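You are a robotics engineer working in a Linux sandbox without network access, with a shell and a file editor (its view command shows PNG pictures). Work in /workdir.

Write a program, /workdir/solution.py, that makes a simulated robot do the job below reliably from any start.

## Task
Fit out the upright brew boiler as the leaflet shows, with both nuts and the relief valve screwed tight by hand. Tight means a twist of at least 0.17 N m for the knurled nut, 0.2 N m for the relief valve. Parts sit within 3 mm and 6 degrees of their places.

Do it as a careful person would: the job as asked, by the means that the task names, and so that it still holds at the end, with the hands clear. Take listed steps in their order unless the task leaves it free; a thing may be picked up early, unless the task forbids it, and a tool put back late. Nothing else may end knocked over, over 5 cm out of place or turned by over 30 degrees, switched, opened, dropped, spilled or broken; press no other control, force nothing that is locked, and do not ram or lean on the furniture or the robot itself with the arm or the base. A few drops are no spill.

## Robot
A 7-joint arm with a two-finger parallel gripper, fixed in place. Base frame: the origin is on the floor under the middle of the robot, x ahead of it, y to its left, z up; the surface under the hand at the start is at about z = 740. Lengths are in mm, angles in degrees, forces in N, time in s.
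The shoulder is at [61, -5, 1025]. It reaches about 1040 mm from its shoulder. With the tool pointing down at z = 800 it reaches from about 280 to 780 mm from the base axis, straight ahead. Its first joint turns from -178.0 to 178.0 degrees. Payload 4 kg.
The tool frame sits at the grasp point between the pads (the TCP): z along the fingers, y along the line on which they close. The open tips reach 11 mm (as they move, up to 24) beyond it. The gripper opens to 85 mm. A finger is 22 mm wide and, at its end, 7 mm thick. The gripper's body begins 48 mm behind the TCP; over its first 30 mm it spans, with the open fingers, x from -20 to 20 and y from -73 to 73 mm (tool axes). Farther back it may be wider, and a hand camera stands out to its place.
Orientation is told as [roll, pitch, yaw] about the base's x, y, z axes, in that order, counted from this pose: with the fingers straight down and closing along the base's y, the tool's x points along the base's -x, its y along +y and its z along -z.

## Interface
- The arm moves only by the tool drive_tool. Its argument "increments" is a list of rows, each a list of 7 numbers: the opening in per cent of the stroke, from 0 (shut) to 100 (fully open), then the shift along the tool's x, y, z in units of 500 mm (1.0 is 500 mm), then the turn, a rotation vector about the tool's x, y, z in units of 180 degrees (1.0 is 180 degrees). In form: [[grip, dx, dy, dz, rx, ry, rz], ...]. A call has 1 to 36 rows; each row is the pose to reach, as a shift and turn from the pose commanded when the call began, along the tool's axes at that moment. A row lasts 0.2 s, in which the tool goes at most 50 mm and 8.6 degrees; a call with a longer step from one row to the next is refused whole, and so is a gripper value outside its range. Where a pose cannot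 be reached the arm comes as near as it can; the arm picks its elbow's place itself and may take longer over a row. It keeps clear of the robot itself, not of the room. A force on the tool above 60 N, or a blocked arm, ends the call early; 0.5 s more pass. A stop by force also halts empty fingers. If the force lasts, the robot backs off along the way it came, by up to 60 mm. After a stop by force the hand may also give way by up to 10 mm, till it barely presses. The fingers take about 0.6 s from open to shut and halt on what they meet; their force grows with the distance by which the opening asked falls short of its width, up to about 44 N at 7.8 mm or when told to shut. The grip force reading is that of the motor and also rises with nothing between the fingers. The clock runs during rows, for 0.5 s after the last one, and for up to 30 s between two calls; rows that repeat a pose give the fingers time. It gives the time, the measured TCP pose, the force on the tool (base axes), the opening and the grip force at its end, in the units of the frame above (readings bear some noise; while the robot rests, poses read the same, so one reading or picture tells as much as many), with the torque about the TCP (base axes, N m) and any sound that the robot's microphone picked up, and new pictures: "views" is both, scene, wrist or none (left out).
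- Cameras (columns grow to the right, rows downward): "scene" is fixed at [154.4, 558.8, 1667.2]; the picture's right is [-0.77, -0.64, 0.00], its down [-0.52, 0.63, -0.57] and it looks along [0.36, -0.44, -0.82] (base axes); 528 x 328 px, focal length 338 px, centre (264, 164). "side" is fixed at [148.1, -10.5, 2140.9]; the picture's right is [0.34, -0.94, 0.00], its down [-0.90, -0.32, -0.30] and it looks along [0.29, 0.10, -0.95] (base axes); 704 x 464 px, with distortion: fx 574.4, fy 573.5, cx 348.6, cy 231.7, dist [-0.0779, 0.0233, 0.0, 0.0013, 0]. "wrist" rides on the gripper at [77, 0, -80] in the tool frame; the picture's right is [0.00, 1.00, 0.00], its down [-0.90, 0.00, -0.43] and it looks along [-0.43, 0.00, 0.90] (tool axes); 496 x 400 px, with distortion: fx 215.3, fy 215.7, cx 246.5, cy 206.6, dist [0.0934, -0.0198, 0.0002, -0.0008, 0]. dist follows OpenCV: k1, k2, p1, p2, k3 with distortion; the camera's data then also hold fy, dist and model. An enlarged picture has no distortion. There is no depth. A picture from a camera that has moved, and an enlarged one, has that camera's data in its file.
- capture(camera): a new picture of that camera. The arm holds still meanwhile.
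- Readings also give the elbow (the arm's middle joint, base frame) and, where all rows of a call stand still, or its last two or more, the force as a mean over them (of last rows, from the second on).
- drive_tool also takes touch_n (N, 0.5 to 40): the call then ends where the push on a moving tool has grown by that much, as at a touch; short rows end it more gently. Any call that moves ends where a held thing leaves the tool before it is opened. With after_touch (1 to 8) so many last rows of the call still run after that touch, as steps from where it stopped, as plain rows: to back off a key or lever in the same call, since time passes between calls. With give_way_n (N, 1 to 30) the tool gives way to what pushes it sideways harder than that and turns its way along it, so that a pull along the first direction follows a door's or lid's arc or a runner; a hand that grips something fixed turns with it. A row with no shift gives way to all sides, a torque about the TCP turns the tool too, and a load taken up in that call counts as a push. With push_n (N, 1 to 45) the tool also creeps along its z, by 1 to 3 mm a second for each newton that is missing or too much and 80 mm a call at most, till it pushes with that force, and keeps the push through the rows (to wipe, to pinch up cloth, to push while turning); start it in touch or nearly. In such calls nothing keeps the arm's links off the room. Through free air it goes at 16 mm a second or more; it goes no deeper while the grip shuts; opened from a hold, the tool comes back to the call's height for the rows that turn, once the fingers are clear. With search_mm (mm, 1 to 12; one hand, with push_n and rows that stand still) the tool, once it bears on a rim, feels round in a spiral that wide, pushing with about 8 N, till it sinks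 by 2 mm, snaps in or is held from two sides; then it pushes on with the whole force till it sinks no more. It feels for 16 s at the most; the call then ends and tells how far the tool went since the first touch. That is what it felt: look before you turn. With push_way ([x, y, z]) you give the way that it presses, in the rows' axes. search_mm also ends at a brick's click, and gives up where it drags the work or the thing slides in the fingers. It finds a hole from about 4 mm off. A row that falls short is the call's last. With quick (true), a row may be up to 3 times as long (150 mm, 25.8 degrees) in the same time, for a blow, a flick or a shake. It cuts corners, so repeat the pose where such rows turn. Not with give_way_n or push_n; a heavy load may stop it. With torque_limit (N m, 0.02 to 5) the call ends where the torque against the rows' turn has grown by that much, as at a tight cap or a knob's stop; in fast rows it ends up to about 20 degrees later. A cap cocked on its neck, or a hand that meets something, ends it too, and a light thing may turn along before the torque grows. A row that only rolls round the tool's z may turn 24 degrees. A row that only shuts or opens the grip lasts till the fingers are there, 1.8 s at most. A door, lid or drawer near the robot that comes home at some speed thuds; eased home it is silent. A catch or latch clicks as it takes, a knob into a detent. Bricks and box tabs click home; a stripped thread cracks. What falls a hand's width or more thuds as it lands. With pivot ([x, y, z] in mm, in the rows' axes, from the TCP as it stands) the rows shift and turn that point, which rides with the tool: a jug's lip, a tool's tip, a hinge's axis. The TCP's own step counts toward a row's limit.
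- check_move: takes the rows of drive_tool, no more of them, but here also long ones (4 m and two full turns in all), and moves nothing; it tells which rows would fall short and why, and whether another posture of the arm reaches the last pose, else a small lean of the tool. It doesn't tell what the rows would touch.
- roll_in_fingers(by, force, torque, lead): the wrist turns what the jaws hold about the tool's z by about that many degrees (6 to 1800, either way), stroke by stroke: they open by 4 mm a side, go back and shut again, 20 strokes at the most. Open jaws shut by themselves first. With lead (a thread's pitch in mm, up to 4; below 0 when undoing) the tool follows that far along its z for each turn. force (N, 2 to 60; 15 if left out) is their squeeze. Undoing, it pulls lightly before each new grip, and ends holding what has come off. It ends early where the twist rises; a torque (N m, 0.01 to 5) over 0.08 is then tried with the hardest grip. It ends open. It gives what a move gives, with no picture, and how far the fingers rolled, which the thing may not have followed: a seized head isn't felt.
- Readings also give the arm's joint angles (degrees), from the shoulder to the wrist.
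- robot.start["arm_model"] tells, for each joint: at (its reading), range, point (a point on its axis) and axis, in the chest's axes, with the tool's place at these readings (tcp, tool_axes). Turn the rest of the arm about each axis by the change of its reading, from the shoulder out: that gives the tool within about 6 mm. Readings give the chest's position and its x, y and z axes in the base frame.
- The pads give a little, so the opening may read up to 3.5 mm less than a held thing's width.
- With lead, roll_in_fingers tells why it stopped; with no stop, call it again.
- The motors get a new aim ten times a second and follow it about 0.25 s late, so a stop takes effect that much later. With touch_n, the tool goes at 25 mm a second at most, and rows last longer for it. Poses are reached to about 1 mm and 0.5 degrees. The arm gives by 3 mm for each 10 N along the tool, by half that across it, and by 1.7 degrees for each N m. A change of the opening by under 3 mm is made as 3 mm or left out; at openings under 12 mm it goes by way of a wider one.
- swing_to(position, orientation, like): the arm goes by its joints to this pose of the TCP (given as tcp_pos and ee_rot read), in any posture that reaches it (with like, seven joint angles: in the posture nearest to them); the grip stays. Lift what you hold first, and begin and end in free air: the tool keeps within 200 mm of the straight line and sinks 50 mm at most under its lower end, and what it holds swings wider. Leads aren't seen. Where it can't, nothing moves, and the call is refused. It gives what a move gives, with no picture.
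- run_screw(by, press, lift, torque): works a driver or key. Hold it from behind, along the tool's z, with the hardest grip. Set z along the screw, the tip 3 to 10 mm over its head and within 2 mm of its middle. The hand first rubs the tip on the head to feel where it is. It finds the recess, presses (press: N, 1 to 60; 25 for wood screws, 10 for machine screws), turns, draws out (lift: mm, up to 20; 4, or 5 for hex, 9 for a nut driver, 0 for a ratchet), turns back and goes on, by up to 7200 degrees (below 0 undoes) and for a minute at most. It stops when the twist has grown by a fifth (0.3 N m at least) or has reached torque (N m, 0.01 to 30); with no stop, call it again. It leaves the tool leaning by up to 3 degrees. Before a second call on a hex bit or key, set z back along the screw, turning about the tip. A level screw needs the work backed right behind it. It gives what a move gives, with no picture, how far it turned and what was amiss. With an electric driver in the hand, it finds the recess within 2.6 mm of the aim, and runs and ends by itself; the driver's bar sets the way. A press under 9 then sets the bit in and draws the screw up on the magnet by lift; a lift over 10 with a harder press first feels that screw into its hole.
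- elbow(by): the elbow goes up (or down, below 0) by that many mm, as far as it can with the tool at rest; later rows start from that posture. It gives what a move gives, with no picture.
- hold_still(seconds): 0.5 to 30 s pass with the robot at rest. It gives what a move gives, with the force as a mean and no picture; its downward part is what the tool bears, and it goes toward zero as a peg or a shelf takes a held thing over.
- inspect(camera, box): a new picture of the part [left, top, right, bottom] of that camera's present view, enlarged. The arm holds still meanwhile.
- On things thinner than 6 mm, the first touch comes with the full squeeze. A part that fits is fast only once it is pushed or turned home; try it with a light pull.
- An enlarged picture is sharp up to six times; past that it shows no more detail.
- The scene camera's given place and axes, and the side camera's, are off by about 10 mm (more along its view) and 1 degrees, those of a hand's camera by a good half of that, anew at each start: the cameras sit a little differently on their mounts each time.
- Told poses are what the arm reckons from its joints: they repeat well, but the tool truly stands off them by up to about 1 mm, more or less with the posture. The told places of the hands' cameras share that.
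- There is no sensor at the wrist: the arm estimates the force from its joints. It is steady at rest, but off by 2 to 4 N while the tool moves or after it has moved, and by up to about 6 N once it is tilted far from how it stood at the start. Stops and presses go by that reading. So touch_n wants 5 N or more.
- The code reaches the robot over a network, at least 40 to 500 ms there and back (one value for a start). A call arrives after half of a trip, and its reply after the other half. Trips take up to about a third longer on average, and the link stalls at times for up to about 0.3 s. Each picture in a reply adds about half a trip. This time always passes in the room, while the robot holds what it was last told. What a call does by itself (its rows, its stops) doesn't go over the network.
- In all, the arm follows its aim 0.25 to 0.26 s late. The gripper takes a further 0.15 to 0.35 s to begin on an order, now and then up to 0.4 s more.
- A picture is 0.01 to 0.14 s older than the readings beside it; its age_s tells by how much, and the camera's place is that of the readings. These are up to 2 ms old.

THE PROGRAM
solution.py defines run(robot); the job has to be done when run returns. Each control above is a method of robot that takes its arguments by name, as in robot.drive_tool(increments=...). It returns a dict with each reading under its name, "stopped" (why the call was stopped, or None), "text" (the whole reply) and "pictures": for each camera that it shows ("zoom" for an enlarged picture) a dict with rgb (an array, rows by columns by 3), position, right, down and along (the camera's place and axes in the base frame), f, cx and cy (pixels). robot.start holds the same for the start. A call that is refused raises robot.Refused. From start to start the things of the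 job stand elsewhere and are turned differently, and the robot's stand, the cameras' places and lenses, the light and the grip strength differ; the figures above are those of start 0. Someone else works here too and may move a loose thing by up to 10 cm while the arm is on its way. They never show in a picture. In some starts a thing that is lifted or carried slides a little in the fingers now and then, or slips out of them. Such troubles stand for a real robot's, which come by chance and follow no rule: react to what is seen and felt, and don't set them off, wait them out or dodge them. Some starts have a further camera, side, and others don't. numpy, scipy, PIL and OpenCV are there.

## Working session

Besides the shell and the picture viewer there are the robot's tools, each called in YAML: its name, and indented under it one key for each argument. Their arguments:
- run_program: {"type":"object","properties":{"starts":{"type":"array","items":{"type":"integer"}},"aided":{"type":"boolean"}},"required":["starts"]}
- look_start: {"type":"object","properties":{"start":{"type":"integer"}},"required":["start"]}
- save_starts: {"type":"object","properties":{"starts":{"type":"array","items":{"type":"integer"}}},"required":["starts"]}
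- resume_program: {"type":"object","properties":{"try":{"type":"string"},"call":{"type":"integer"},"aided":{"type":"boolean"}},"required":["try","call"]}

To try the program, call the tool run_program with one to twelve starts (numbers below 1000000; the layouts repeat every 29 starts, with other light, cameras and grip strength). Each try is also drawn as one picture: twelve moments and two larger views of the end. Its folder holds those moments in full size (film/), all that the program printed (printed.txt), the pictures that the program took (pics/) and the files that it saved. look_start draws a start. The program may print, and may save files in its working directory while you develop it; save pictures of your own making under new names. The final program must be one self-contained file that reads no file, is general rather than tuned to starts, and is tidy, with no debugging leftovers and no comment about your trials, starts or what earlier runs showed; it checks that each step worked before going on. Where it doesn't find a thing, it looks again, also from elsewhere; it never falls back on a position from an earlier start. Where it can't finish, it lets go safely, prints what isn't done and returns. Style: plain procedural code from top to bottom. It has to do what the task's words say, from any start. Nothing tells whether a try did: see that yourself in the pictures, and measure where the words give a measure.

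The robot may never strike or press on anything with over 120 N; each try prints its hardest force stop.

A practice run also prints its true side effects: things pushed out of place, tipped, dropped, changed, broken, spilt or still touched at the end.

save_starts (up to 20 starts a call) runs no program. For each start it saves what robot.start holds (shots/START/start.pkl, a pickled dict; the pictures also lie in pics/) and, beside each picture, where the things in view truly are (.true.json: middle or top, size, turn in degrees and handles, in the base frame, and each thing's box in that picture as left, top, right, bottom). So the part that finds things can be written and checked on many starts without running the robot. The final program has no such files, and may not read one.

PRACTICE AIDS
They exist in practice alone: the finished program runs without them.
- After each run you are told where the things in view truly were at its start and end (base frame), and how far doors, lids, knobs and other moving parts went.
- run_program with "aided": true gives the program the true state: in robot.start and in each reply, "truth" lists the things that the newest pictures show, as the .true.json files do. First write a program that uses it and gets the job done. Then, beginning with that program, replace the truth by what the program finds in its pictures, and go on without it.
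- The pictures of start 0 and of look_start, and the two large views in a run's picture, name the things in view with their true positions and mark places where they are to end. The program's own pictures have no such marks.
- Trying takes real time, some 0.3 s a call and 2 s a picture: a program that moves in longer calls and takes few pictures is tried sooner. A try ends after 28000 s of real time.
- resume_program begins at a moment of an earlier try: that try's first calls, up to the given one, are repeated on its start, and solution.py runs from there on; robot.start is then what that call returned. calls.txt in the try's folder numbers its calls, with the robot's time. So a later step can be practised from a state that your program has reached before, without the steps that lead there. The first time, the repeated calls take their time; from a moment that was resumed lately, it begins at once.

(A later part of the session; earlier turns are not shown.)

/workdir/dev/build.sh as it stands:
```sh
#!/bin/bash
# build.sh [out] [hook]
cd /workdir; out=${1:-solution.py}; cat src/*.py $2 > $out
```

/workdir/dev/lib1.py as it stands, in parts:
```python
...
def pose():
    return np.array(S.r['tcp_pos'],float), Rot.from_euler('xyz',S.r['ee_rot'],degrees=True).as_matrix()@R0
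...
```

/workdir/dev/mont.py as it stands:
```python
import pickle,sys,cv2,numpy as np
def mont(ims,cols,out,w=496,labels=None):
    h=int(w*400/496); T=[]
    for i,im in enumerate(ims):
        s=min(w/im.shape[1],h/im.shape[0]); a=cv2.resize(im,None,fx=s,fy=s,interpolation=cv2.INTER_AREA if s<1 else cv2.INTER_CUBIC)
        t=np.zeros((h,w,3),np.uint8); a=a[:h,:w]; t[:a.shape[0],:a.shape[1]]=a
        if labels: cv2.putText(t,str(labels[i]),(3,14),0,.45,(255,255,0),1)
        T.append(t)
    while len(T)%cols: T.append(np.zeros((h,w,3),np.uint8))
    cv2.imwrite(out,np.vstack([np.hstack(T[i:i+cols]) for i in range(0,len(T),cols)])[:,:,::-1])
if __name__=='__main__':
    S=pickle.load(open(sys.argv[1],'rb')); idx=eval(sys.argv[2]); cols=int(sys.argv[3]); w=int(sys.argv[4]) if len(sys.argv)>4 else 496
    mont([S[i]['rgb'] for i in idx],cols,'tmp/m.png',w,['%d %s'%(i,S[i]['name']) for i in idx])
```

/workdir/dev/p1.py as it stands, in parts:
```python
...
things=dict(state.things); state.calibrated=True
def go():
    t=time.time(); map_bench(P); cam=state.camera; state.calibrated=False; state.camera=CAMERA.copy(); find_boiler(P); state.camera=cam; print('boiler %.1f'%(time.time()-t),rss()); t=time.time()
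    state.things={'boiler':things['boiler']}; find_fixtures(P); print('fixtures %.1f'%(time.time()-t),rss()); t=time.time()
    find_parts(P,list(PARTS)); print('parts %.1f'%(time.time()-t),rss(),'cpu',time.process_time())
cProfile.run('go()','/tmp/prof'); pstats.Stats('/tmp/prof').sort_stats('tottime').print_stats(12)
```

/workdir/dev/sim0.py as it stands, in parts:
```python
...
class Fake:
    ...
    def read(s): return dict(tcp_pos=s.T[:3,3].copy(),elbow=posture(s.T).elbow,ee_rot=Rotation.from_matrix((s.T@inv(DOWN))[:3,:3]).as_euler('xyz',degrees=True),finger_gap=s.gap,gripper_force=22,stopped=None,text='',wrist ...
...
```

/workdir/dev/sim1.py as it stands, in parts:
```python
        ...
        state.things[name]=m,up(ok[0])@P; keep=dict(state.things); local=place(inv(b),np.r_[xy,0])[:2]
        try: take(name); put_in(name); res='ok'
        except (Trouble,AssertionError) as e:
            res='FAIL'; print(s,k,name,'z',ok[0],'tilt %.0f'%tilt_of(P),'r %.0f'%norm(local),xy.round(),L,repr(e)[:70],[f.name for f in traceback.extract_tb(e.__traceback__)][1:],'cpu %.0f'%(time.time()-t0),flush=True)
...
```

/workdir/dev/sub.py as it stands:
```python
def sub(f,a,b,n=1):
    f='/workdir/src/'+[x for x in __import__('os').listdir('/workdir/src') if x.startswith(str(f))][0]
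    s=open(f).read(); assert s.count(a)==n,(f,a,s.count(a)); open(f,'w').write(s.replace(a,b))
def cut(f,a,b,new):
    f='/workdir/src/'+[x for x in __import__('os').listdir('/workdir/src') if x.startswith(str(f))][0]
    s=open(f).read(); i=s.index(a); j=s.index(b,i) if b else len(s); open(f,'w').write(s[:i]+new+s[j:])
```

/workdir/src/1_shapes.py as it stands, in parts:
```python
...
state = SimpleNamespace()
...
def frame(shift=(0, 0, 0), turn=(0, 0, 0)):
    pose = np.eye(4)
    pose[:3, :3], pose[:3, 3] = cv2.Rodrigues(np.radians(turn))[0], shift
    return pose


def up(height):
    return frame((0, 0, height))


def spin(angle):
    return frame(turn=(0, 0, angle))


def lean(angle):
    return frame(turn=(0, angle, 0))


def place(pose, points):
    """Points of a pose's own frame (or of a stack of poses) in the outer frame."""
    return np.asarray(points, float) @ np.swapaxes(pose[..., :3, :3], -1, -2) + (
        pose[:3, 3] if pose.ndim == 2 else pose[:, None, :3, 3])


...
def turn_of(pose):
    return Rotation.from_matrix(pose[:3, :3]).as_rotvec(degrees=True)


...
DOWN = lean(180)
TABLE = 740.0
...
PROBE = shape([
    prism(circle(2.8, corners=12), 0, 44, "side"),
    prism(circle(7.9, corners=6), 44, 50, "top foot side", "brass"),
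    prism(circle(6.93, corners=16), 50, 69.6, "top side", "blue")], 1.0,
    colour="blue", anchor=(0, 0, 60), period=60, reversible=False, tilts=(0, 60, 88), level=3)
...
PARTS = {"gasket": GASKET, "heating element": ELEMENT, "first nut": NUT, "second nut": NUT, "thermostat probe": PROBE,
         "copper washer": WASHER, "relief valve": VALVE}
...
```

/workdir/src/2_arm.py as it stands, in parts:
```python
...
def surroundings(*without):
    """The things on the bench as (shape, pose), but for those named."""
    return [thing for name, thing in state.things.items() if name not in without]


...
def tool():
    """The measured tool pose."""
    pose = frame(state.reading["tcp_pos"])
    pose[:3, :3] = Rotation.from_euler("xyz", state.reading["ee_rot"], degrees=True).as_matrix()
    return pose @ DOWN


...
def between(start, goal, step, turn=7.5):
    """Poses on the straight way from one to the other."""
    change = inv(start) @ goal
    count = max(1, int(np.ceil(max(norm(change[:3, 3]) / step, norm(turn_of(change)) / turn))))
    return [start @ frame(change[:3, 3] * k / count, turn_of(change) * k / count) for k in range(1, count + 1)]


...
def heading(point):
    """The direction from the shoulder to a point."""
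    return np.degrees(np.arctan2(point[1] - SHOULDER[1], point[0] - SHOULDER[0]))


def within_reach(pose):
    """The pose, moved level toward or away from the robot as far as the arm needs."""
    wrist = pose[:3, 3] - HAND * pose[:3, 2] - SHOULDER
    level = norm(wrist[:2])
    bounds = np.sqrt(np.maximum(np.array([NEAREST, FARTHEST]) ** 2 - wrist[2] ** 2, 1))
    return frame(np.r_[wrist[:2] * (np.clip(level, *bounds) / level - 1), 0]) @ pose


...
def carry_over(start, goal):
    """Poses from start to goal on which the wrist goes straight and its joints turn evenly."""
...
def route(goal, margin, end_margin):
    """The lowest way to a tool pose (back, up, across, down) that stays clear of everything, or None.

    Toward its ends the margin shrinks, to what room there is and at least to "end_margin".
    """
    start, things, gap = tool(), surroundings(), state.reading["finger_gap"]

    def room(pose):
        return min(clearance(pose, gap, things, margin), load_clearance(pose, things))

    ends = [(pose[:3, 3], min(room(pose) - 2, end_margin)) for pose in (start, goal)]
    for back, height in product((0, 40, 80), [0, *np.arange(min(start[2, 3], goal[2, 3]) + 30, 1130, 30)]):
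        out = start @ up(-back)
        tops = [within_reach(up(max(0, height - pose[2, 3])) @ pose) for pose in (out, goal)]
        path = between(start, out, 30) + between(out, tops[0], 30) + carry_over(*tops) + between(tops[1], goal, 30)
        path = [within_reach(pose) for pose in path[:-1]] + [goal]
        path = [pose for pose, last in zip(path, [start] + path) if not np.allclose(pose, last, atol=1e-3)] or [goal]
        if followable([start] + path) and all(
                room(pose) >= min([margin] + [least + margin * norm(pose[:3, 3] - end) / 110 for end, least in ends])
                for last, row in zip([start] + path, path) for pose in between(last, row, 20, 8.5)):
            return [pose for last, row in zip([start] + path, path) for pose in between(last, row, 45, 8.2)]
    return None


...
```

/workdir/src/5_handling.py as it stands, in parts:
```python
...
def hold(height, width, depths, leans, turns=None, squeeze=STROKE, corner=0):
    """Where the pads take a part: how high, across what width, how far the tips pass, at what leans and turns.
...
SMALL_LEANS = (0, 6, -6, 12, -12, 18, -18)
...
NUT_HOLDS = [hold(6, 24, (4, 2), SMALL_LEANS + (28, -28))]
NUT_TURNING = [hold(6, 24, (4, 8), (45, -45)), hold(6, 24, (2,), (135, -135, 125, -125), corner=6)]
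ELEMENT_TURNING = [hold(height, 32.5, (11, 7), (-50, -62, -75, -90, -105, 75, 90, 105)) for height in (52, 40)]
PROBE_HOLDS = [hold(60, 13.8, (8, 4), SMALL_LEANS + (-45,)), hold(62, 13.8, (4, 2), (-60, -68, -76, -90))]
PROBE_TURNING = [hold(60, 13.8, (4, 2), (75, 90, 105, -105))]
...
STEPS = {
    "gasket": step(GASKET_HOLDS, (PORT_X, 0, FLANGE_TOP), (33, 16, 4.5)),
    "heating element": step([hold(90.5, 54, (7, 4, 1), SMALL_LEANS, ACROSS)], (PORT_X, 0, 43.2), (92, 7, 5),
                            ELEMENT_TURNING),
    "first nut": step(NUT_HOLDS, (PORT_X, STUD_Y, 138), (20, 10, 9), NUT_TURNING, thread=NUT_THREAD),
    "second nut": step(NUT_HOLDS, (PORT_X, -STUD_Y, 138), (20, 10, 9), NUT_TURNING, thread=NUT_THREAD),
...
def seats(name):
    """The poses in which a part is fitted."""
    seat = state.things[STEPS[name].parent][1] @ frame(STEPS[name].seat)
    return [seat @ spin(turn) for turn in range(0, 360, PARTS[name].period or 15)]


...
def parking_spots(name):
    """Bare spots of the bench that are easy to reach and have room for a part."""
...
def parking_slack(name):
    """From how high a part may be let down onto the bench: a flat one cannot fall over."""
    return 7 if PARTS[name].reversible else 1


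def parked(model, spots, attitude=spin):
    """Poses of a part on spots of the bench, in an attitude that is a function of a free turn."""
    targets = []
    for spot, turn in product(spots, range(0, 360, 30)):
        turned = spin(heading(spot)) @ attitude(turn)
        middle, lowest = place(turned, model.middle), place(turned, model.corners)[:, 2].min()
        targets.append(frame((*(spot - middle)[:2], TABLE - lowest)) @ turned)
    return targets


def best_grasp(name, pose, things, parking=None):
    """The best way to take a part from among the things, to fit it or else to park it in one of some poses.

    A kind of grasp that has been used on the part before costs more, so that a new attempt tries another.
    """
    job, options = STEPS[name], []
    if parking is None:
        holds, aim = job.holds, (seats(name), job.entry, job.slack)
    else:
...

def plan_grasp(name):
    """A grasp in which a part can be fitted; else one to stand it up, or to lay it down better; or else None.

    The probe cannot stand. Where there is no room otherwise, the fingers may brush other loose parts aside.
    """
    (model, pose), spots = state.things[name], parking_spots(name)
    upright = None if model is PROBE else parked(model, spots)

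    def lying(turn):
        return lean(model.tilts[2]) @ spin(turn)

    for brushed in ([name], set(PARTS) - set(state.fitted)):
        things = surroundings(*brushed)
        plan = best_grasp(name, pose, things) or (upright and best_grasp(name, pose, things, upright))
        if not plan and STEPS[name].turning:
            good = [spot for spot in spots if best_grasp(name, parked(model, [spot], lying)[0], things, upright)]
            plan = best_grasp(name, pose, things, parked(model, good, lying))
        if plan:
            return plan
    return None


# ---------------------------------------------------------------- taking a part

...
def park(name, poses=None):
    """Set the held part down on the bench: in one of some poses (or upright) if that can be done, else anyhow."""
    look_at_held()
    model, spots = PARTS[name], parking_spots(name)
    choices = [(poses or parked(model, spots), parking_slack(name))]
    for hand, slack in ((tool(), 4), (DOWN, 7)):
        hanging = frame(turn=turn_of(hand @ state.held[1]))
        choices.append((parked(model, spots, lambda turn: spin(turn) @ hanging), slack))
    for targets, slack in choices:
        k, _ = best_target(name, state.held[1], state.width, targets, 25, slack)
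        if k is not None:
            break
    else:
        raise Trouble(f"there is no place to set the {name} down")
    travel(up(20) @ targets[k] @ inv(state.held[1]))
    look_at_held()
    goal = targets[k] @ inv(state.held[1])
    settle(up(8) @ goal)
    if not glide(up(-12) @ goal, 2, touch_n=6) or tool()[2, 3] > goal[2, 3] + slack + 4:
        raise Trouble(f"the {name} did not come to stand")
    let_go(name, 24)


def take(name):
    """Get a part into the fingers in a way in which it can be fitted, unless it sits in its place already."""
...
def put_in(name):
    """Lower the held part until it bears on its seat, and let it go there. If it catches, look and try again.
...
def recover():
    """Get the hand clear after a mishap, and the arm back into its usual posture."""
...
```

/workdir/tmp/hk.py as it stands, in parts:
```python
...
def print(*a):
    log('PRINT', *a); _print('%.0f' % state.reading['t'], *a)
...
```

```bash
cd /workdir && cat > tmp/ed.py <<'EOF'
exec(open('/workdir/dev/sub.py').read())
cut(5,'def parked(model, spots, attitude=spin):','def best_grasp(','''def parked(model, spots, before=np.eye(4), after=np.eye(4)):
    """Poses of a part on spots of the bench, with a free turn about z between two fixed ones."""
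    targets = []
    for spot, turn in product(spots, range(0, 360, 30)):
        turned = spin(heading(spot)) @ before @ spin(turn) @ frame(turn=turn_of(after))
        middle, lowest = place(turned, model.middle), place(turned, model.corners)[:, 2].min()
        targets.append(frame((*(spot - middle)[:2], TABLE - lowest)) @ turned)
    return targets


''')
cut(5,'def plan_grasp(name):','# ---------------------------------------------------------------- taking a part','''def plan_grasp(name):
    """A grasp in which a part can be fitted, else stood up, else laid down better, else taken into the open.

    The probe cannot stand. Where there is no room otherwise, the fingers may brush other loose parts aside.
    """
    (model, pose), spots = state.things[name], parking_spots(name)
    upright = None if model is PROBE else parked(model, spots)
    for brushed in ([name], set(PARTS) - set(state.fitted)):
        things = surroundings(*brushed)
        plan = best_grasp(name, pose, things) or (upright and best_grasp(name, pose, things, upright))
        if not plan and STEPS[name].turning:
            beds = [parked(model, [spot], spin(way) @ lean(model.tilts[2])) for spot in spots[:4] for way in (0, 90, 270)]
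            plan = best_grasp(name, pose, things, sum((bed for bed in beds if best_grasp(name, bed[0], things, upright)), []))
        plan = plan or best_grasp(name, pose, things, parked(model, spots, after=pose))
        if plan:
            return plan
    return None


''')
sub(5,'''    choices = [(poses or parked(model, spots), parking_slack(name))]
    for hand, slack in ((tool(), 4), (DOWN, 7)):
        hanging = frame(turn=turn_of(hand @ state.held[1]))
        choices.append((parked(model, spots, lambda turn: spin(turn) @ hanging), slack))
    for targets, slack in choices:
''','''    for targets, slack in ((poses or parked(model, spots), parking_slack(name)),
                           (parked(model, spots, after=tool() @ state.held[1]), 4),
                           (parked(model, spots, after=DOWN @ state.held[1]), 7)):
''')
sub(5,'''NUT_TURNING = [hold(6, 24, (4, 8), (45, -45)), hold(6, 24, (2,), (135, -135, 125, -125), corner=6)]''',
'''NUT_TURNING = [hold(6, 24, (4, 8), (45, -45)), hold(6, 24, (2,), (135, -135, 125, -125), corner=6),
               hold(6, 24, (3,), (65, -65, 90, -90, 115, -115, 155, -155, 180))]''')
EOF
python3 tmp/ed.py; cat dev/sub.py dev/h.py; export OPENBLAS_NUM_THREADS=1; (time python3 dev/sim1.py "range(0,10)" first 3 > tmp/a.txt 2>&1) 2>&1 | grep real &  (python3 dev/sim1.py "range(10,20)" first 3 > tmp/b.txt 2>&1); wait; cat tmp/a.txt tmp/b.txt | cut -c1-260
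```

```text
def sub(f,a,b,n=1):
    f='/workdir/src/'+[x for x in __import__('os').listdir('/workdir/src') if x.startswith(str(f))][0]
    s=open(f).read(); assert s.count(a)==n,(f,a,s.count(a)); open(f,'w').write(s.replace(a,b))
def cut(f,a,b,new):
    f='/workdir/src/'+[x for x in __import__('os').listdir('/workdir/src') if x.startswith(str(f))][0]
    s=open(f).read(); i=s.index(a); j=s.index(b,i) if b else len(s); open(f,'w').write(s[:i]+new+s[j:])
import glob,pickle,sys,time
sys.path.insert(0,'/workdir/dev')
from mont import mont
for _f in sorted(glob.glob(__import__('os').environ.get('SRC','/workdir/src')+'/*.py')): exec(compile(open(_f).read(),_f,'exec'))
CAMERA = frame((77, 0, -80)) @ lean(-25.46) @ spin(90)
np.set_printoptions(precision=2,suppress=True,linewidth=170)
def revive(p):
    if hasattr(p,'jpg'): p.rgb=cv2.imdecode(p.jpg,1)
    rgb=p.rgb=p.rgb.astype(np.float32); smooth=np.log(cv2.GaussianBlur(rgb,(0,0),0.8)+8)
    p.logs=cv2.GaussianBlur(np.log(rgb+25),(0,0),0.8); p.tint=smooth[...,:2]-smooth[...,1:]
    if not hasattr(p,'hand'): p.hand=[(fingers(p.gap),p.tool)]
    return p
def load(s,run='008'):
    D=pickle.load(open('/workdir/runs/%s_start%d/data.pkl'%(run,s),'rb'))
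    for k,v in D.items():
        if k=='truth': continue
        for p in (v if isinstance(v,list) else [v]): revive(p)
    state.camera=CAMERA.copy(); state.things={}; state.fitted={}; balance_colours(D['sweep'])
    for k,v in D.items():
        if k=='truth': continue
        for p in (v if isinstance(v,list) else [v]): sort_colours(p)
    return D
def tpose(t): return frame((t['centre'][0],t['centre'][1],TABLE),(0,0,t['yaw']))
def overlay(p,things,scale=2,gain=1.,crop=None):
    im=cv2.resize(np.clip(p.rgb*gain,0,255).astype(np.uint8),None,fx=scale,fy=scale,interpolation=cv2.INTER_CUBIC); eye=eye_of(p); U=[]
    for model,pose in things:
        sight=place(inv(pose),eye[:3,3])-model.edges[:,:3]
        one,other=(sight*model.edges[:,6:9]).sum(1)>0,(sight*model.edges[:,9:12]).sum(1)>0
        e=model.edges[(one!=other)|(one&(model.edges[:,12]>0))]; P=place(pose,e[:,:3]); P=P[~hidden(things,P,eye[:3,3])]
        for u in (pixels(p,P)+.5)*scale-.5:
            if abs(u).max()<5000: cv2.circle(im,(int(round(u[0])),int(round(u[1]))),1 if scale>1 else 0,(255,0,255),-1); U.append(u)
    if crop and U:
        U=np.array(U); a=np.maximum(U.min(0)-crop,0).astype(int); b=(U.max(0)+crop).astype(int); c=im[a[1]:b[1],a[0]:b[0]]
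        if c.size: im=c
    return im
def show(pose,model=None):
    c=place(pose,model.middle if model else (0,0,0)); return '%s yaw %.1f tilt %.1f'%(np.round(c,1),yaw_of(pose),tilt_of(pose))
def delta():
    d=inv(CAMERA)@state.camera; return np.r_[d[:3,3],turn_of(d)]
def things_of(d):
    th={}
    for n,(x,w) in d['things'].items():
        th[n]=(PARTS[n] if n in PARTS else BOILER if n=='boiler' else LEAFLET if n=='leaflet' else BOARD_KINDS[x][0] if n.startswith('board') else shape([prism(x,0,65)],50)),w
    return th
def run_data(run):
    D=pickle.load(open('/workdir/runs/%s/data.pkl'%run,'rb')); state.bare=D['bare']; state.bench=D['bench']; state.fitted={}; state.held=None; state.grasps=[]
    state.cast=D['pics'][-1]['cast']; return D
def pic(D,i,setup=True):
    d=D['pics'][i]; p=SimpleNamespace(**d); p.hand=[(fingers(p.gap),p.tool)]+([(PARTS[d['held'][0]],p.tool@d['held'][1])] if d['held'] else [])
    if setup: state.camera=d['camera']; state.things=things_of(d)
    return sort_colours(revive(p))
def masks_img(p):
    im=np.zeros(p.rgb.shape,np.uint8)
    for c,v in dict(red=(255,0,0),copper=(200,100,40),brass=(230,220,60),green=(0,140,0),bench=(60,110,110),blue=(0,0,255),pale=(200,200,200)).items(): im[p.masks[c]]=v
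    return im
def save(ims,name='tmp/m.png',cols=3,h=420):
    ims=[cv2.resize(i,(int(i.shape[1]*h/i.shape[0]),h),interpolation=cv2.INTER_AREA) for i in ims]; w=max(i.shape[1] for i in ims)
    ims=[np.pad(i,((0,2),(0,w-i.shape[1]+2),(0,0))) for i in ims]; ims+=[ims[0]*0]*(-len(ims)%cols)
    cv2.imwrite(name,np.vstack([np.hstack(ims[k:k+cols]) for k in range(0,len(ims),cols)])[...,::-1])
real	3m17.545s
2 0 first nut z 120 tilt 180 r 23 [543. 123.] [] Trouble('the first nut cannot be grasped as it lies') ['take'] cpu 18
[(('first nut', 'FAIL'), 1), (('first nut', 'ok'), 29)]
15 2 first nut z 8 tilt 90 r 168 [539. 208.] [] Trouble('no clear way for the hand') ['take', 'pick', 'pick', 'travel', 'travel'] cpu 2
19 2 first nut z 0 tilt 90 r 101 [743. 209.] [] Trouble('the first nut cannot be grasped as it lies') ['take'] cpu 12
[(('first nut', 'FAIL'), 2), (('first nut', 'ok'), 28)]
```

```bash
cd /workdir && cat > tmp/ed.py <<'EOF'
exec(open('/workdir/dev/sub.py').read())
sub(2,'''    for back, height in product((0, 40, 80), [0, *np.arange(min(start[2, 3], goal[2, 3]) + 30, 1130, 30)]):
        out = start @ up(-back)
        tops = [within_reach(up(max(0, height - pose[2, 3])) @ pose) for pose in (out, goal)]
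        path = between(start, out, 30) + between(out, tops[0], 30) + carry_over(*tops) + between(tops[1], goal, 30)
        path = [within_reach(pose) for pose in path[:-1]] + [goal]
''','''    heights = [0, *np.arange(min(start[2, 3], goal[2, 3]) + 30, 1130, 30)]
    for ahead, back, height in product((0, 70), (0, 40, 80), heights):
        out, into = start @ up(-back), goal @ up(-ahead)
        tops = [within_reach(up(max(0, height - pose[2, 3])) @ pose) for pose in (out, into)]
        path = (between(start, out, 30) + between(out, tops[0], 30) + carry_over(*tops)
                + between(tops[1], into, 30) + between(into, goal, 30))
        path = [within_reach(pose) for pose in path[:-1]] + [goal]
''')
sub(2,'(back, up, across, down)','(back, up, across, down, in)')
EOF
python3 tmp/ed.py; export OPENBLAS_NUM_THREADS=1; (time python3 dev/sim1.py "range(0,20)" probe 2 > tmp/a.txt 2>&1) 2>&1 | grep real &  (python3 dev/sim1.py "[15]" first 3 > tmp/b.txt 2>&1;python3 dev/sim1.py "range(0,20)" valve,element,gasket 2 >> tmp/b.txt 2>&1); wait; cat tmp/a.txt tmp/b.txt | cut -c1-260
```

```text
real	6m0.675s
0 0 thermostat probe z 0 tilt 89 r 115 [605.  48.] ['prob*(a90 s1)', 'prob(a75 s14)', 'prob(a75 s14)', 'prob(a76 s13)', 'prob(a68 s21)', 'prob(a90 s1)'] Trouble('the thermostat probe would not stand up') ['take'] cpu 37
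0 1 thermostat probe z 0 tilt 89 r 106 [677. 105.] [] Trouble('the thermostat probe cannot be grasped as it lies') ['take'] cpu 12
/workdir/src/2_arm.py:122: UserWarning: Gimbal lock detected. Setting third angle to zero since it is not possible to uniquely determine all angles.
  state.reading = state.robot.drive_tool(increments=rows, **limits)
4 1 thermostat probe z 0 tilt 89 r 96 [601.  80.] [] Trouble('the thermostat probe cannot be grasped as it lies') ['take'] cpu 13
6 0 thermostat probe z 8 tilt 89 r 123 [ 697. -103.] ['prob(a90 s15)', 'prob(a90 s1)', 'prob(a90 s1)', 'prob(a75 s14)', 'prob(a75 s14)', 'prob(a75 s14)'] Trouble('the thermostat probe would not stand up') ['take'] cpu 41
6 1 thermostat probe z 120 tilt 89 r 46 [718. -26.] ['prob(a90 s1)', 'prob(a90 s1)', 'prob(a75 s14)', 'prob(a75 s14)', 'prob(a75 s14)', 'prob(a90 s1)'] Trouble('the thermostat probe would not stand up') ['take'] cpu 40
7 0 thermostat probe z 0 tilt 89 r 124 [518. -75.] ['prob(a105 s16)', 'prob(a76 s13)', 'prob(a68 s21)', 'prob(a90 s1)', 'prob(a90 s1)', 'prob(a75 s14)'] Trouble('the thermostat probe would not stand up') ['take'] cpu 41
7 1 thermostat probe z 0 tilt 89 r 104 [506. -52.] ['prob(a75 s14)', 'prob(a90 s1)', 'prob(a76 s13)', 'prob(a68 s21)', 'prob(a90 s1)', 'prob(a76 s13)'] Trouble('the thermostat probe would not stand up') ['take'] cpu 40
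11 0 thermostat probe z 120 tilt 89 r 62 [786. 127.] ['prob(a68 s21)', 'prob(a76 s13)', 'prob(a90 s1)', 'prob(a75 s14)', 'prob(a90 s1)', 'prob(a75 s14)'] Trouble('the thermostat probe would not stand up') ['take'] cpu 36
11 1 thermostat probe z 0 tilt 89 r 108 [750. -13.] ['prob(a90 s1)', 'prob(a75 s14)', 'prob(a75 s14)', 'prob(a90 s1)', 'prob(a76 s13)', 'prob(a68 s21)'] Trouble('the thermostat probe would not stand up') ['take'] cpu 37
13 0 thermostat probe z 0 tilt 89 r 101 [717. -14.] ['prob(a90 s1)'] Trouble('no clear way for the hand') ['take', 'park', 'travel', 'travel'] cpu 8
16 0 thermostat probe z 8 tilt 89 r 226 [ 590. -155.] [] Trouble('the thermostat probe cannot be grasped as it lies') ['take'] cpu 8
[(('thermostat probe', 'FAIL'), 11), (('thermostat probe', 'ok'), 29)]
15 2 first nut z 8 tilt 90 r 168 [539. 208.] [] Trouble('no clear way for the hand') ['take', 'pick', 'pick', 'travel', 'travel'] cpu 2
[(('first nut', 'FAIL'), 1), (('first nut', 'ok'), 2)]
0 1 relief valve z 0 tilt 93 r 125 [644.  51.] [] AssertionError((np.float64(-47.44644060649772), np.float64(728.1071921 ['take', 'pick', 'pick', 'settle', 'drive', 'drive_tool'] cpu 2
4 0 gasket z 0 tilt 0 r 100 [608.  80.] [] Trouble('the gasket cannot be grasped as it lies') ['take'] cpu 2
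5 0 gasket z 0 tilt 0 r 139 [719. 267.] [] Trouble('the gasket cannot be grasped as it lies') ['take'] cpu 2
8 1 heating element z 0 tilt 83 r 123 [610. -63.] ['elem(a50 s56)'] Trouble('no clear way for the hand') ['take', 'park', 'travel', 'travel'] cpu 2
9 0 relief valve z 8 tilt 93 r 169 [ 630. -175.] [] Trouble('the relief valve cannot be grasped as it lies') ['take'] cpu 26
11 0 gasket z 0 tilt 0 r 195 [697. 284.] [] Trouble('the gasket cannot be grasped as it lies') ['take'] cpu 2
16 1 relief valve z 0 tilt 93 r 106 [403.  11.] [] Trouble('the relief valve cannot be grasped as it lies') ['take'] cpu 14
17 0 heating element z 120 tilt 83 r 60 [556.  63.] ['elem(a75 s10)'] Trouble('the heating element cannot be grasped as it lies') ['take'] cpu 19
19 1 gasket z 0 tilt 0 r 236 [808. 332.] [] Trouble('the gasket cannot be grasped as it lies') ['take'] cpu 1
19 0 heating element z 0 tilt 83 r 141 [595.  84.] ['elem(a75 s10)'] Trouble('no clear way for the hand') ['take', 'look_at_part', 'two_pictures', 'travel', 'travel'] cpu 10
[(('gasket', 'FAIL'), 4), (('gasket', 'ok'), 36), (('heating element', 'FAIL'), 3), (('heating element', 'ok'), 37), (('relief valve', 'FAIL'), 3), (('relief valve', 'ok'), 37)]
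```

```bash
cd /workdir && cat > tmp/ed.py <<'EOF'
exec(open('/workdir/dev/sub.py').read())
sub(5,'''PROBE_HOLDS = [hold(60, 13.8, (8, 4), SMALL_LEANS + (-45,)), hold(62, 13.8, (4, 2), (-60, -68, -76, -90))]''',
'''PROBE_HOLDS = [hold(60, 13.8, (8, 4), SMALL_LEANS + (-45,)), hold(60, 13.8, (3.5,), (35, 45, 55, -55), corner=7),
               hold(62, 13.8, (4, 2), (-68, -76, -90))]''')
s=open('/workdir/dev/sim1.py').read()
s=s.replace('''        try: take(name); put_in(name); res='ok'
''','''        def go():
            for a in range(3):
                try: take(name); put_in(name); return
                except Trouble as e:
                    if a==2 or 'cannot' in str(e) or 'stand up' in str(e): raise
                    L.append('T:'+str(e)[:12]); recover()
        try:
            go(); res='ok'
            if any('T:' in x for x in L) or len(sys.argv)>5: print(s,k,name,'ok after',L,'cpu %.0f'%(time.time()-t0),flush=True)
''')
open('/workdir/dev/sim1.py','w').write(s)
EOF
python3 tmp/ed.py; export OPENBLAS_NUM_THREADS=1; (time python3 dev/sim1.py "range(0,20)" probe 2 0 v > tmp/a.txt 2>&1) 2>&1 | grep real &  (python3 dev/sim1.py "[15]" first 3 > tmp/b.txt 2>&1;python3 dev/sim1.py "[8,19]" element 2 >> tmp/b.txt 2>&1); wait; cat tmp/a.txt tmp/b.txt | cut -c1-260
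```

```text
real	6m34.709s
0 0 thermostat probe z 0 tilt 89 r 115 [605.  48.] ['prob*(a90 s1)', 'prob(a55 s34)', 'prob(a45 s44)', 'prob(a45 s44)', 'prob(a75 s14)', 'prob(a55 s34)'] Trouble('the thermostat probe would not stand up') ['go', 'take'] cpu 44
0 1 thermostat probe z 0 tilt 89 r 106 [677. 105.] [] Trouble('the thermostat probe cannot be grasped as it lies') ['go', 'take'] cpu 14
1 0 thermostat probe ok after ['prob(a45 s44)'] cpu 1
1 1 thermostat probe ok after ['prob(a90 s15)', 'prob(a68 s20)'] cpu 4
2 0 thermostat probe ok after ['prob(a90 s15)', 'prob(a45 s43)'] cpu 3
2 1 thermostat probe ok after ['prob(a68 s21)'] cpu 1
/workdir/src/2_arm.py:122: UserWarning: Gimbal lock detected. Setting third angle to zero since it is not possible to uniquely determine all angles.
  state.reading = state.robot.drive_tool(increments=rows, **limits)
3 0 thermostat probe ok after ['prob(a90 s1)'] cpu 1
3 1 thermostat probe ok after ['prob(a45 s44)'] cpu 1
4 0 thermostat probe ok after ['prob(a90 s15)'] cpu 1
4 1 thermostat probe z 0 tilt 89 r 96 [601.  80.] [] Trouble('the thermostat probe cannot be grasped as it lies') ['go', 'take'] cpu 15
5 0 thermostat probe ok after ['prob(a35 s54)'] cpu 1
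5 1 thermostat probe ok after ['prob(a90 s15)', 'prob(a55 s33)'] cpu 3
6 0 thermostat probe z 8 tilt 89 r 123 [ 697. -103.] ['prob(a90 s15)', 'prob(a90 s1)', 'prob(a90 s1)', 'prob(a75 s14)', 'prob(a55 s34)', 'prob(a55 s34)'] Trouble('the thermostat probe would not stand up') ['go', 'take'] cpu 45
6 1 thermostat probe z 120 tilt 89 r 46 [718. -26.] ['prob(a90 s1)', 'prob(a90 s1)', 'prob(a75 s14)', 'prob(a55 s34)', 'prob(a45 s44)', 'prob(a45 s44)'] Trouble('the thermostat probe would not stand up') ['go', 'take'] cpu 44
7 0 thermostat probe z 0 tilt 89 r 124 [518. -75.] ['prob(a105 s16)', 'prob(a55 s34)', 'prob(a76 s13)', 'prob(a55 s34)', 'prob(a45 s44)', 'prob(a45 s44)'] Trouble('the thermostat probe would not stand up') ['go', 'take'] cpu 45
7 1 thermostat probe z 0 tilt 89 r 104 [506. -52.] ['prob(a75 s14)', 'prob(a55 s34)', 'prob(a45 s44)', 'prob(a45 s44)', 'prob(a55 s34)', 'prob(a55 s34)'] Trouble('the thermostat probe would not stand up') ['go', 'take'] cpu 47
8 0 thermostat probe ok after ['prob(a45 s44)'] cpu 1
8 1 thermostat probe ok after ['prob(a76 s13)'] cpu 1
9 0 thermostat probe ok after ['prob(a76 s13)'] cpu 1
9 1 thermostat probe ok after ['prob(a90 s15)', 'prob(a68 s20)'] cpu 4
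10 0 thermostat probe ok after ['prob(a76 s13)'] cpu 0
10 1 thermostat probe ok after ['prob(a76 s13)'] cpu 1
11 0 thermostat probe z 120 tilt 89 r 62 [786. 127.] ['prob(a68 s21)', 'prob(a55 s34)', 'prob(a45 s44)', 'prob(a55 s34)', 'prob(a45 s44)', 'prob(a75 s14)'] Trouble('the thermostat probe would not stand up') ['go', 'take'] cpu 40
11 1 thermostat probe z 0 tilt 89 r 108 [750. -13.] ['prob(a90 s1)', 'prob(a75 s14)', 'prob(a75 s14)', 'prob(a90 s1)', 'prob(a55 s34)', 'prob(a45 s44)'] Trouble('the thermostat probe would not stand up') ['go', 'take'] cpu 40
12 0 thermostat probe ok after ['prob(a76 s13)'] cpu 1
12 1 thermostat probe ok after ['prob*(a68 s21)'] cpu 1
13 0 thermostat probe ok after ['prob(a90 s1)', 'T:no clear way', 'prob(a90 s15)'] cpu 7
13 1 thermostat probe ok after ['prob*(a45 s44)'] cpu 1
14 0 thermostat probe ok after ['prob(a76 s13)'] cpu 1
14 1 thermostat probe ok after ['prob(a76 s13)'] cpu 1
15 0 thermostat probe ok after ['prob(a55 s34)'] cpu 1
15 1 thermostat probe ok after ['prob(a76 s13)'] cpu 1
16 0 thermostat probe z 8 tilt 89 r 226 [ 590. -155.] [] Trouble('the thermostat probe cannot be grasped as it lies') ['go', 'take'] cpu 9
16 1 thermostat probe ok after ['prob(a90 s15)', 'prob(a55 s33)'] cpu 5
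17 0 thermostat probe ok after ['prob(a90 s1)', 'prob(a55 s33)'] cpu 4
17 1 thermostat probe ok after ['prob(a75 s33)', 'prob(a45 s43)'] cpu 5
18 0 thermostat probe ok after ['prob(a90 s15)'] cpu 0
18 1 thermostat probe ok after ['prob(a90 s1)'] cpu 1
19 0 thermostat probe ok after ['prob(a35 s54)'] cpu 1
19 1 thermostat probe ok after ['prob(a45 s44)'] cpu 1
[(('thermostat probe', 'FAIL'), 10), (('thermostat probe', 'ok'), 30)]
15 2 first nut ok after ['T:no clear way', 'nut(a65 s25)', 'nut(a0 s0)'] cpu 3
[(('first nut', 'ok'), 3)]
8 1 heating element ok after ['elem(a50 s56)', 'T:no clear way', 'elem(a0 s0)'] cpu 3
19 0 heating element z 0 tilt 83 r 141 [595.  84.] ['elem(a75 s10)', 'T:no clear way'] Trouble('the heating element cannot be grasped as it lies') ['go', 'take'] cpu 25
[(('heating element', 'FAIL'), 1), (('heating element', 'ok'), 3)]
```

```bash
cd /workdir && cat > tmp/ed.py <<'EOF'
exec(open('/workdir/dev/sub.py').read())
sub(5,'''range(0, 360, PARTS[name].period or 15)]''','''range(0, 360, 180 if PARTS[name].period == 180 else 15)]''')
EOF
python3 tmp/ed.py; export OPENBLAS_NUM_THREADS=1; (time python3 dev/sim1.py "[0,6]" probe 2 0 v > tmp/a.txt 2>&1) 2>&1 | grep real &  (python3 dev/sim1.py "[7,11]" probe 2 0 v > tmp/b.txt 2>&1); wait; cat tmp/a.txt tmp/b.txt | cut -c1-260
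```

```text
real	1m14.403s
0 0 thermostat probe ok after ['prob*(a90 s1)', 'prob(a55 s33)'] cpu 16
0 1 thermostat probe z 0 tilt 89 r 106 [677. 105.] [] Trouble('the thermostat probe cannot be grasped as it lies') ['go', 'take'] cpu 28
6 0 thermostat probe ok after ['prob(a90 s15)', 'prob(a55 s33)'] cpu 15
6 1 thermostat probe ok after ['prob(a90 s1)', 'prob(a55 s33)'] cpu 14
[(('thermostat probe', 'FAIL'), 1), (('thermostat probe', 'ok'), 3)]
7 0 thermostat probe ok after ['prob(a105 s16)', 'prob(a45 s43)'] cpu 17
7 1 thermostat probe ok after ['prob(a68 s21)'] cpu 2
11 0 thermostat probe ok after ['prob(a68 s21)'] cpu 2
11 1 thermostat probe ok after ['prob(a90 s1)', 'prob(a45 s43)'] cpu 14
[(('thermostat probe', 'ok'), 4)]
```

```bash
cd /workdir && export OPENBLAS_NUM_THREADS=1; (python3 dev/sim0.py "range(0,10)" > tmp/a.txt 2>&1) &  (python3 dev/sim0.py "range(10,20)" > tmp/b.txt 2>&1); wait; cat tmp/a.txt tmp/b.txt | cut -c1-260; dev/build.sh solution.py dev/hook_log.py; python3 -c "import ast;ast.parse(open('solution.py').read())"
```

```text
0 373s cpu 17 gask(a0 s0) elem(a0 s0) nut(a0 s0) [0.0] nut(a0 s0) [0.0] prob(a0 s0) wash(a0 s0) valv(a105 s12) valv(a75 s18) valv(a12 s12) [0.0]
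1 344s cpu 5 gask(a6 s6) elem(a0 s0) nut(a0 s0) [0.0] nut(a0 s0) [0.0] prob(a0 s0) wash(a0 s0) valv(a60 s33) valv(a0 s0) [0.0]
2 369s cpu 5 gask(a0 s0) elem(a0 s0) nut(a0 s0) [0.0] nut(a0 s0) [0.0] prob(a0 s0) wash(a0 s0) valv(a60 s33) valv(a0 s0) [0.0]
3 379s cpu 18 gask(a18 s18) elem(a0 s0) nut(a0 s0) [0.0] nut(a0 s0) [0.0] prob(a0 s0) wash(a6 s6) valv(a90 s3) valv(a60 s33) valv(a0 s0) [0.0]
4 364s cpu 5 gask(a18 s18) elem(a0 s0) nut(a0 s0) [0.0] nut(a0 s0) [0.0] prob(a0 s0) wash(a6 s6) valv(a60 s14) valv(a0 s0) [0.0]
5 361s cpu 7 gask(a0 s0) elem(a0 s0) nut(a12 s12) [0.0] nut(a0 s0) [0.0] prob(a6 s6) wash(a0 s0) valv(a60 s33) valv(a18 s18) [0.0]
6 369s cpu 13 gask(a0 s0) elem(a0 s0) nut(a0 s0) [0.0] nut(a0 s0) [0.0] prob(a12 s12) wash(a6 s6) valv(a90 s12) valv(a60 s33) valv(a6 s6) [0.0]
7 350s cpu 5 gask(a0 s0) elem(a0 s0) nut(a0 s0) [0.0] nut(a0 s0) [0.0] prob(a0 s0) wash(a0 s0) valv(a45 s33) valv(a0 s0) [0.0]
8 353s cpu 7 gask(a0 s0) elem(a0 s0) nut(a28 s5) [0.0] nut(a0 s0) [0.0] prob(a0 s0) wash(a0 s0) valv(a60 s33) valv(a0 s0) [0.0]
9 385s cpu 10 gask(a12 s12) elem*(a50 s39) elem(a0 s0) nut(a6 s6) [0.0] nut(a0 s0) [0.0] prob(a0 s0) wash(a0 s0) valv(a60 s33) valv(a6 s6) [0.0]
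10 386s cpu 6 gask(a18 s18) elem(a75 s12) elem(a0 s0) nut(a0 s0) [0.0] nut(a0 s0) [0.0] prob(a0 s0) wash(a0 s0) valv(a60 s33) valv(a12 s12) [0.0]
11 362s cpu 6 gask(a0 s0) elem(a0 s0) nut(a0 s0) [0.0] nut(a0 s28) [0.0] prob(a0 s0) wash(a12 s12) valv(a60 s33) valv(a18 s18) [5.0]
12 372s cpu 14 gask(a0 s0) elem(a0 s0) nut(a0 s0) [0.0] nut(a0 s0) [0.0] prob(a0 s0) wash(a0 s0) valv(a90 s3) valv(a60 s33) valv(a0 s0) [0.0]
13 340s cpu 5 gask(a0 s0) elem(a12 s12) nut(a0 s0) [0.0] nut(a0 s0) [0.0] prob(a0 s0) wash(a0 s0) valv(a60 s33) valv(a0 s0) [0.0]
14 351s cpu 7 gask(a0 s0) elem(a0 s0) nut(a0 s0) [0.0] nut(a28 s9) [0.0] prob(a0 s0) wash(a0 s0) valv(a75 s18) valv(a6 s6) [0.0]
15 375s cpu 15 gask(a0 s0) elem(a18 s18) nut(a0 s0) [0.0] nut(a28 s12) [0.0] prob(a0 s0) wash(a0 s0) valv(a105 s12) valv(a75 s18) valv(a0 s0) [0.0]
16 352s cpu 5 gask(a0 s0) elem(a0 s0) nut(a0 s0) [0.0] nut(a0 s0) [0.0] prob(a0 s0) wash(a0 s0) valv(a60 s16) valv(a0 s0) [0.0]
17 345s cpu 5 gask(a0 s0) elem(a0 s0) nut(a0 s0) [0.0] nut(a0 s0) [0.0] prob(a0 s0) wash(a0 s0) valv(a60 s33) valv(a0 s0) [0.0]
18 356s cpu 6 gask(a0 s0) elem(a0 s0) nut(a0 s0) [0.0] nut(a0 s0) [0.0] prob(a0 s0) wash(a0 s0) valv(a75 s18) valv(a0 s0) [0.0]
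19 360s cpu 7 gask(a12 s12) elem(a6 s6) nut(a6 s6) [0.0] nut(a0 s0) [0.0] prob(a6 s6) wash(a12 s12) valv(a75 s18) valv(a18 s18) [4.2]
```

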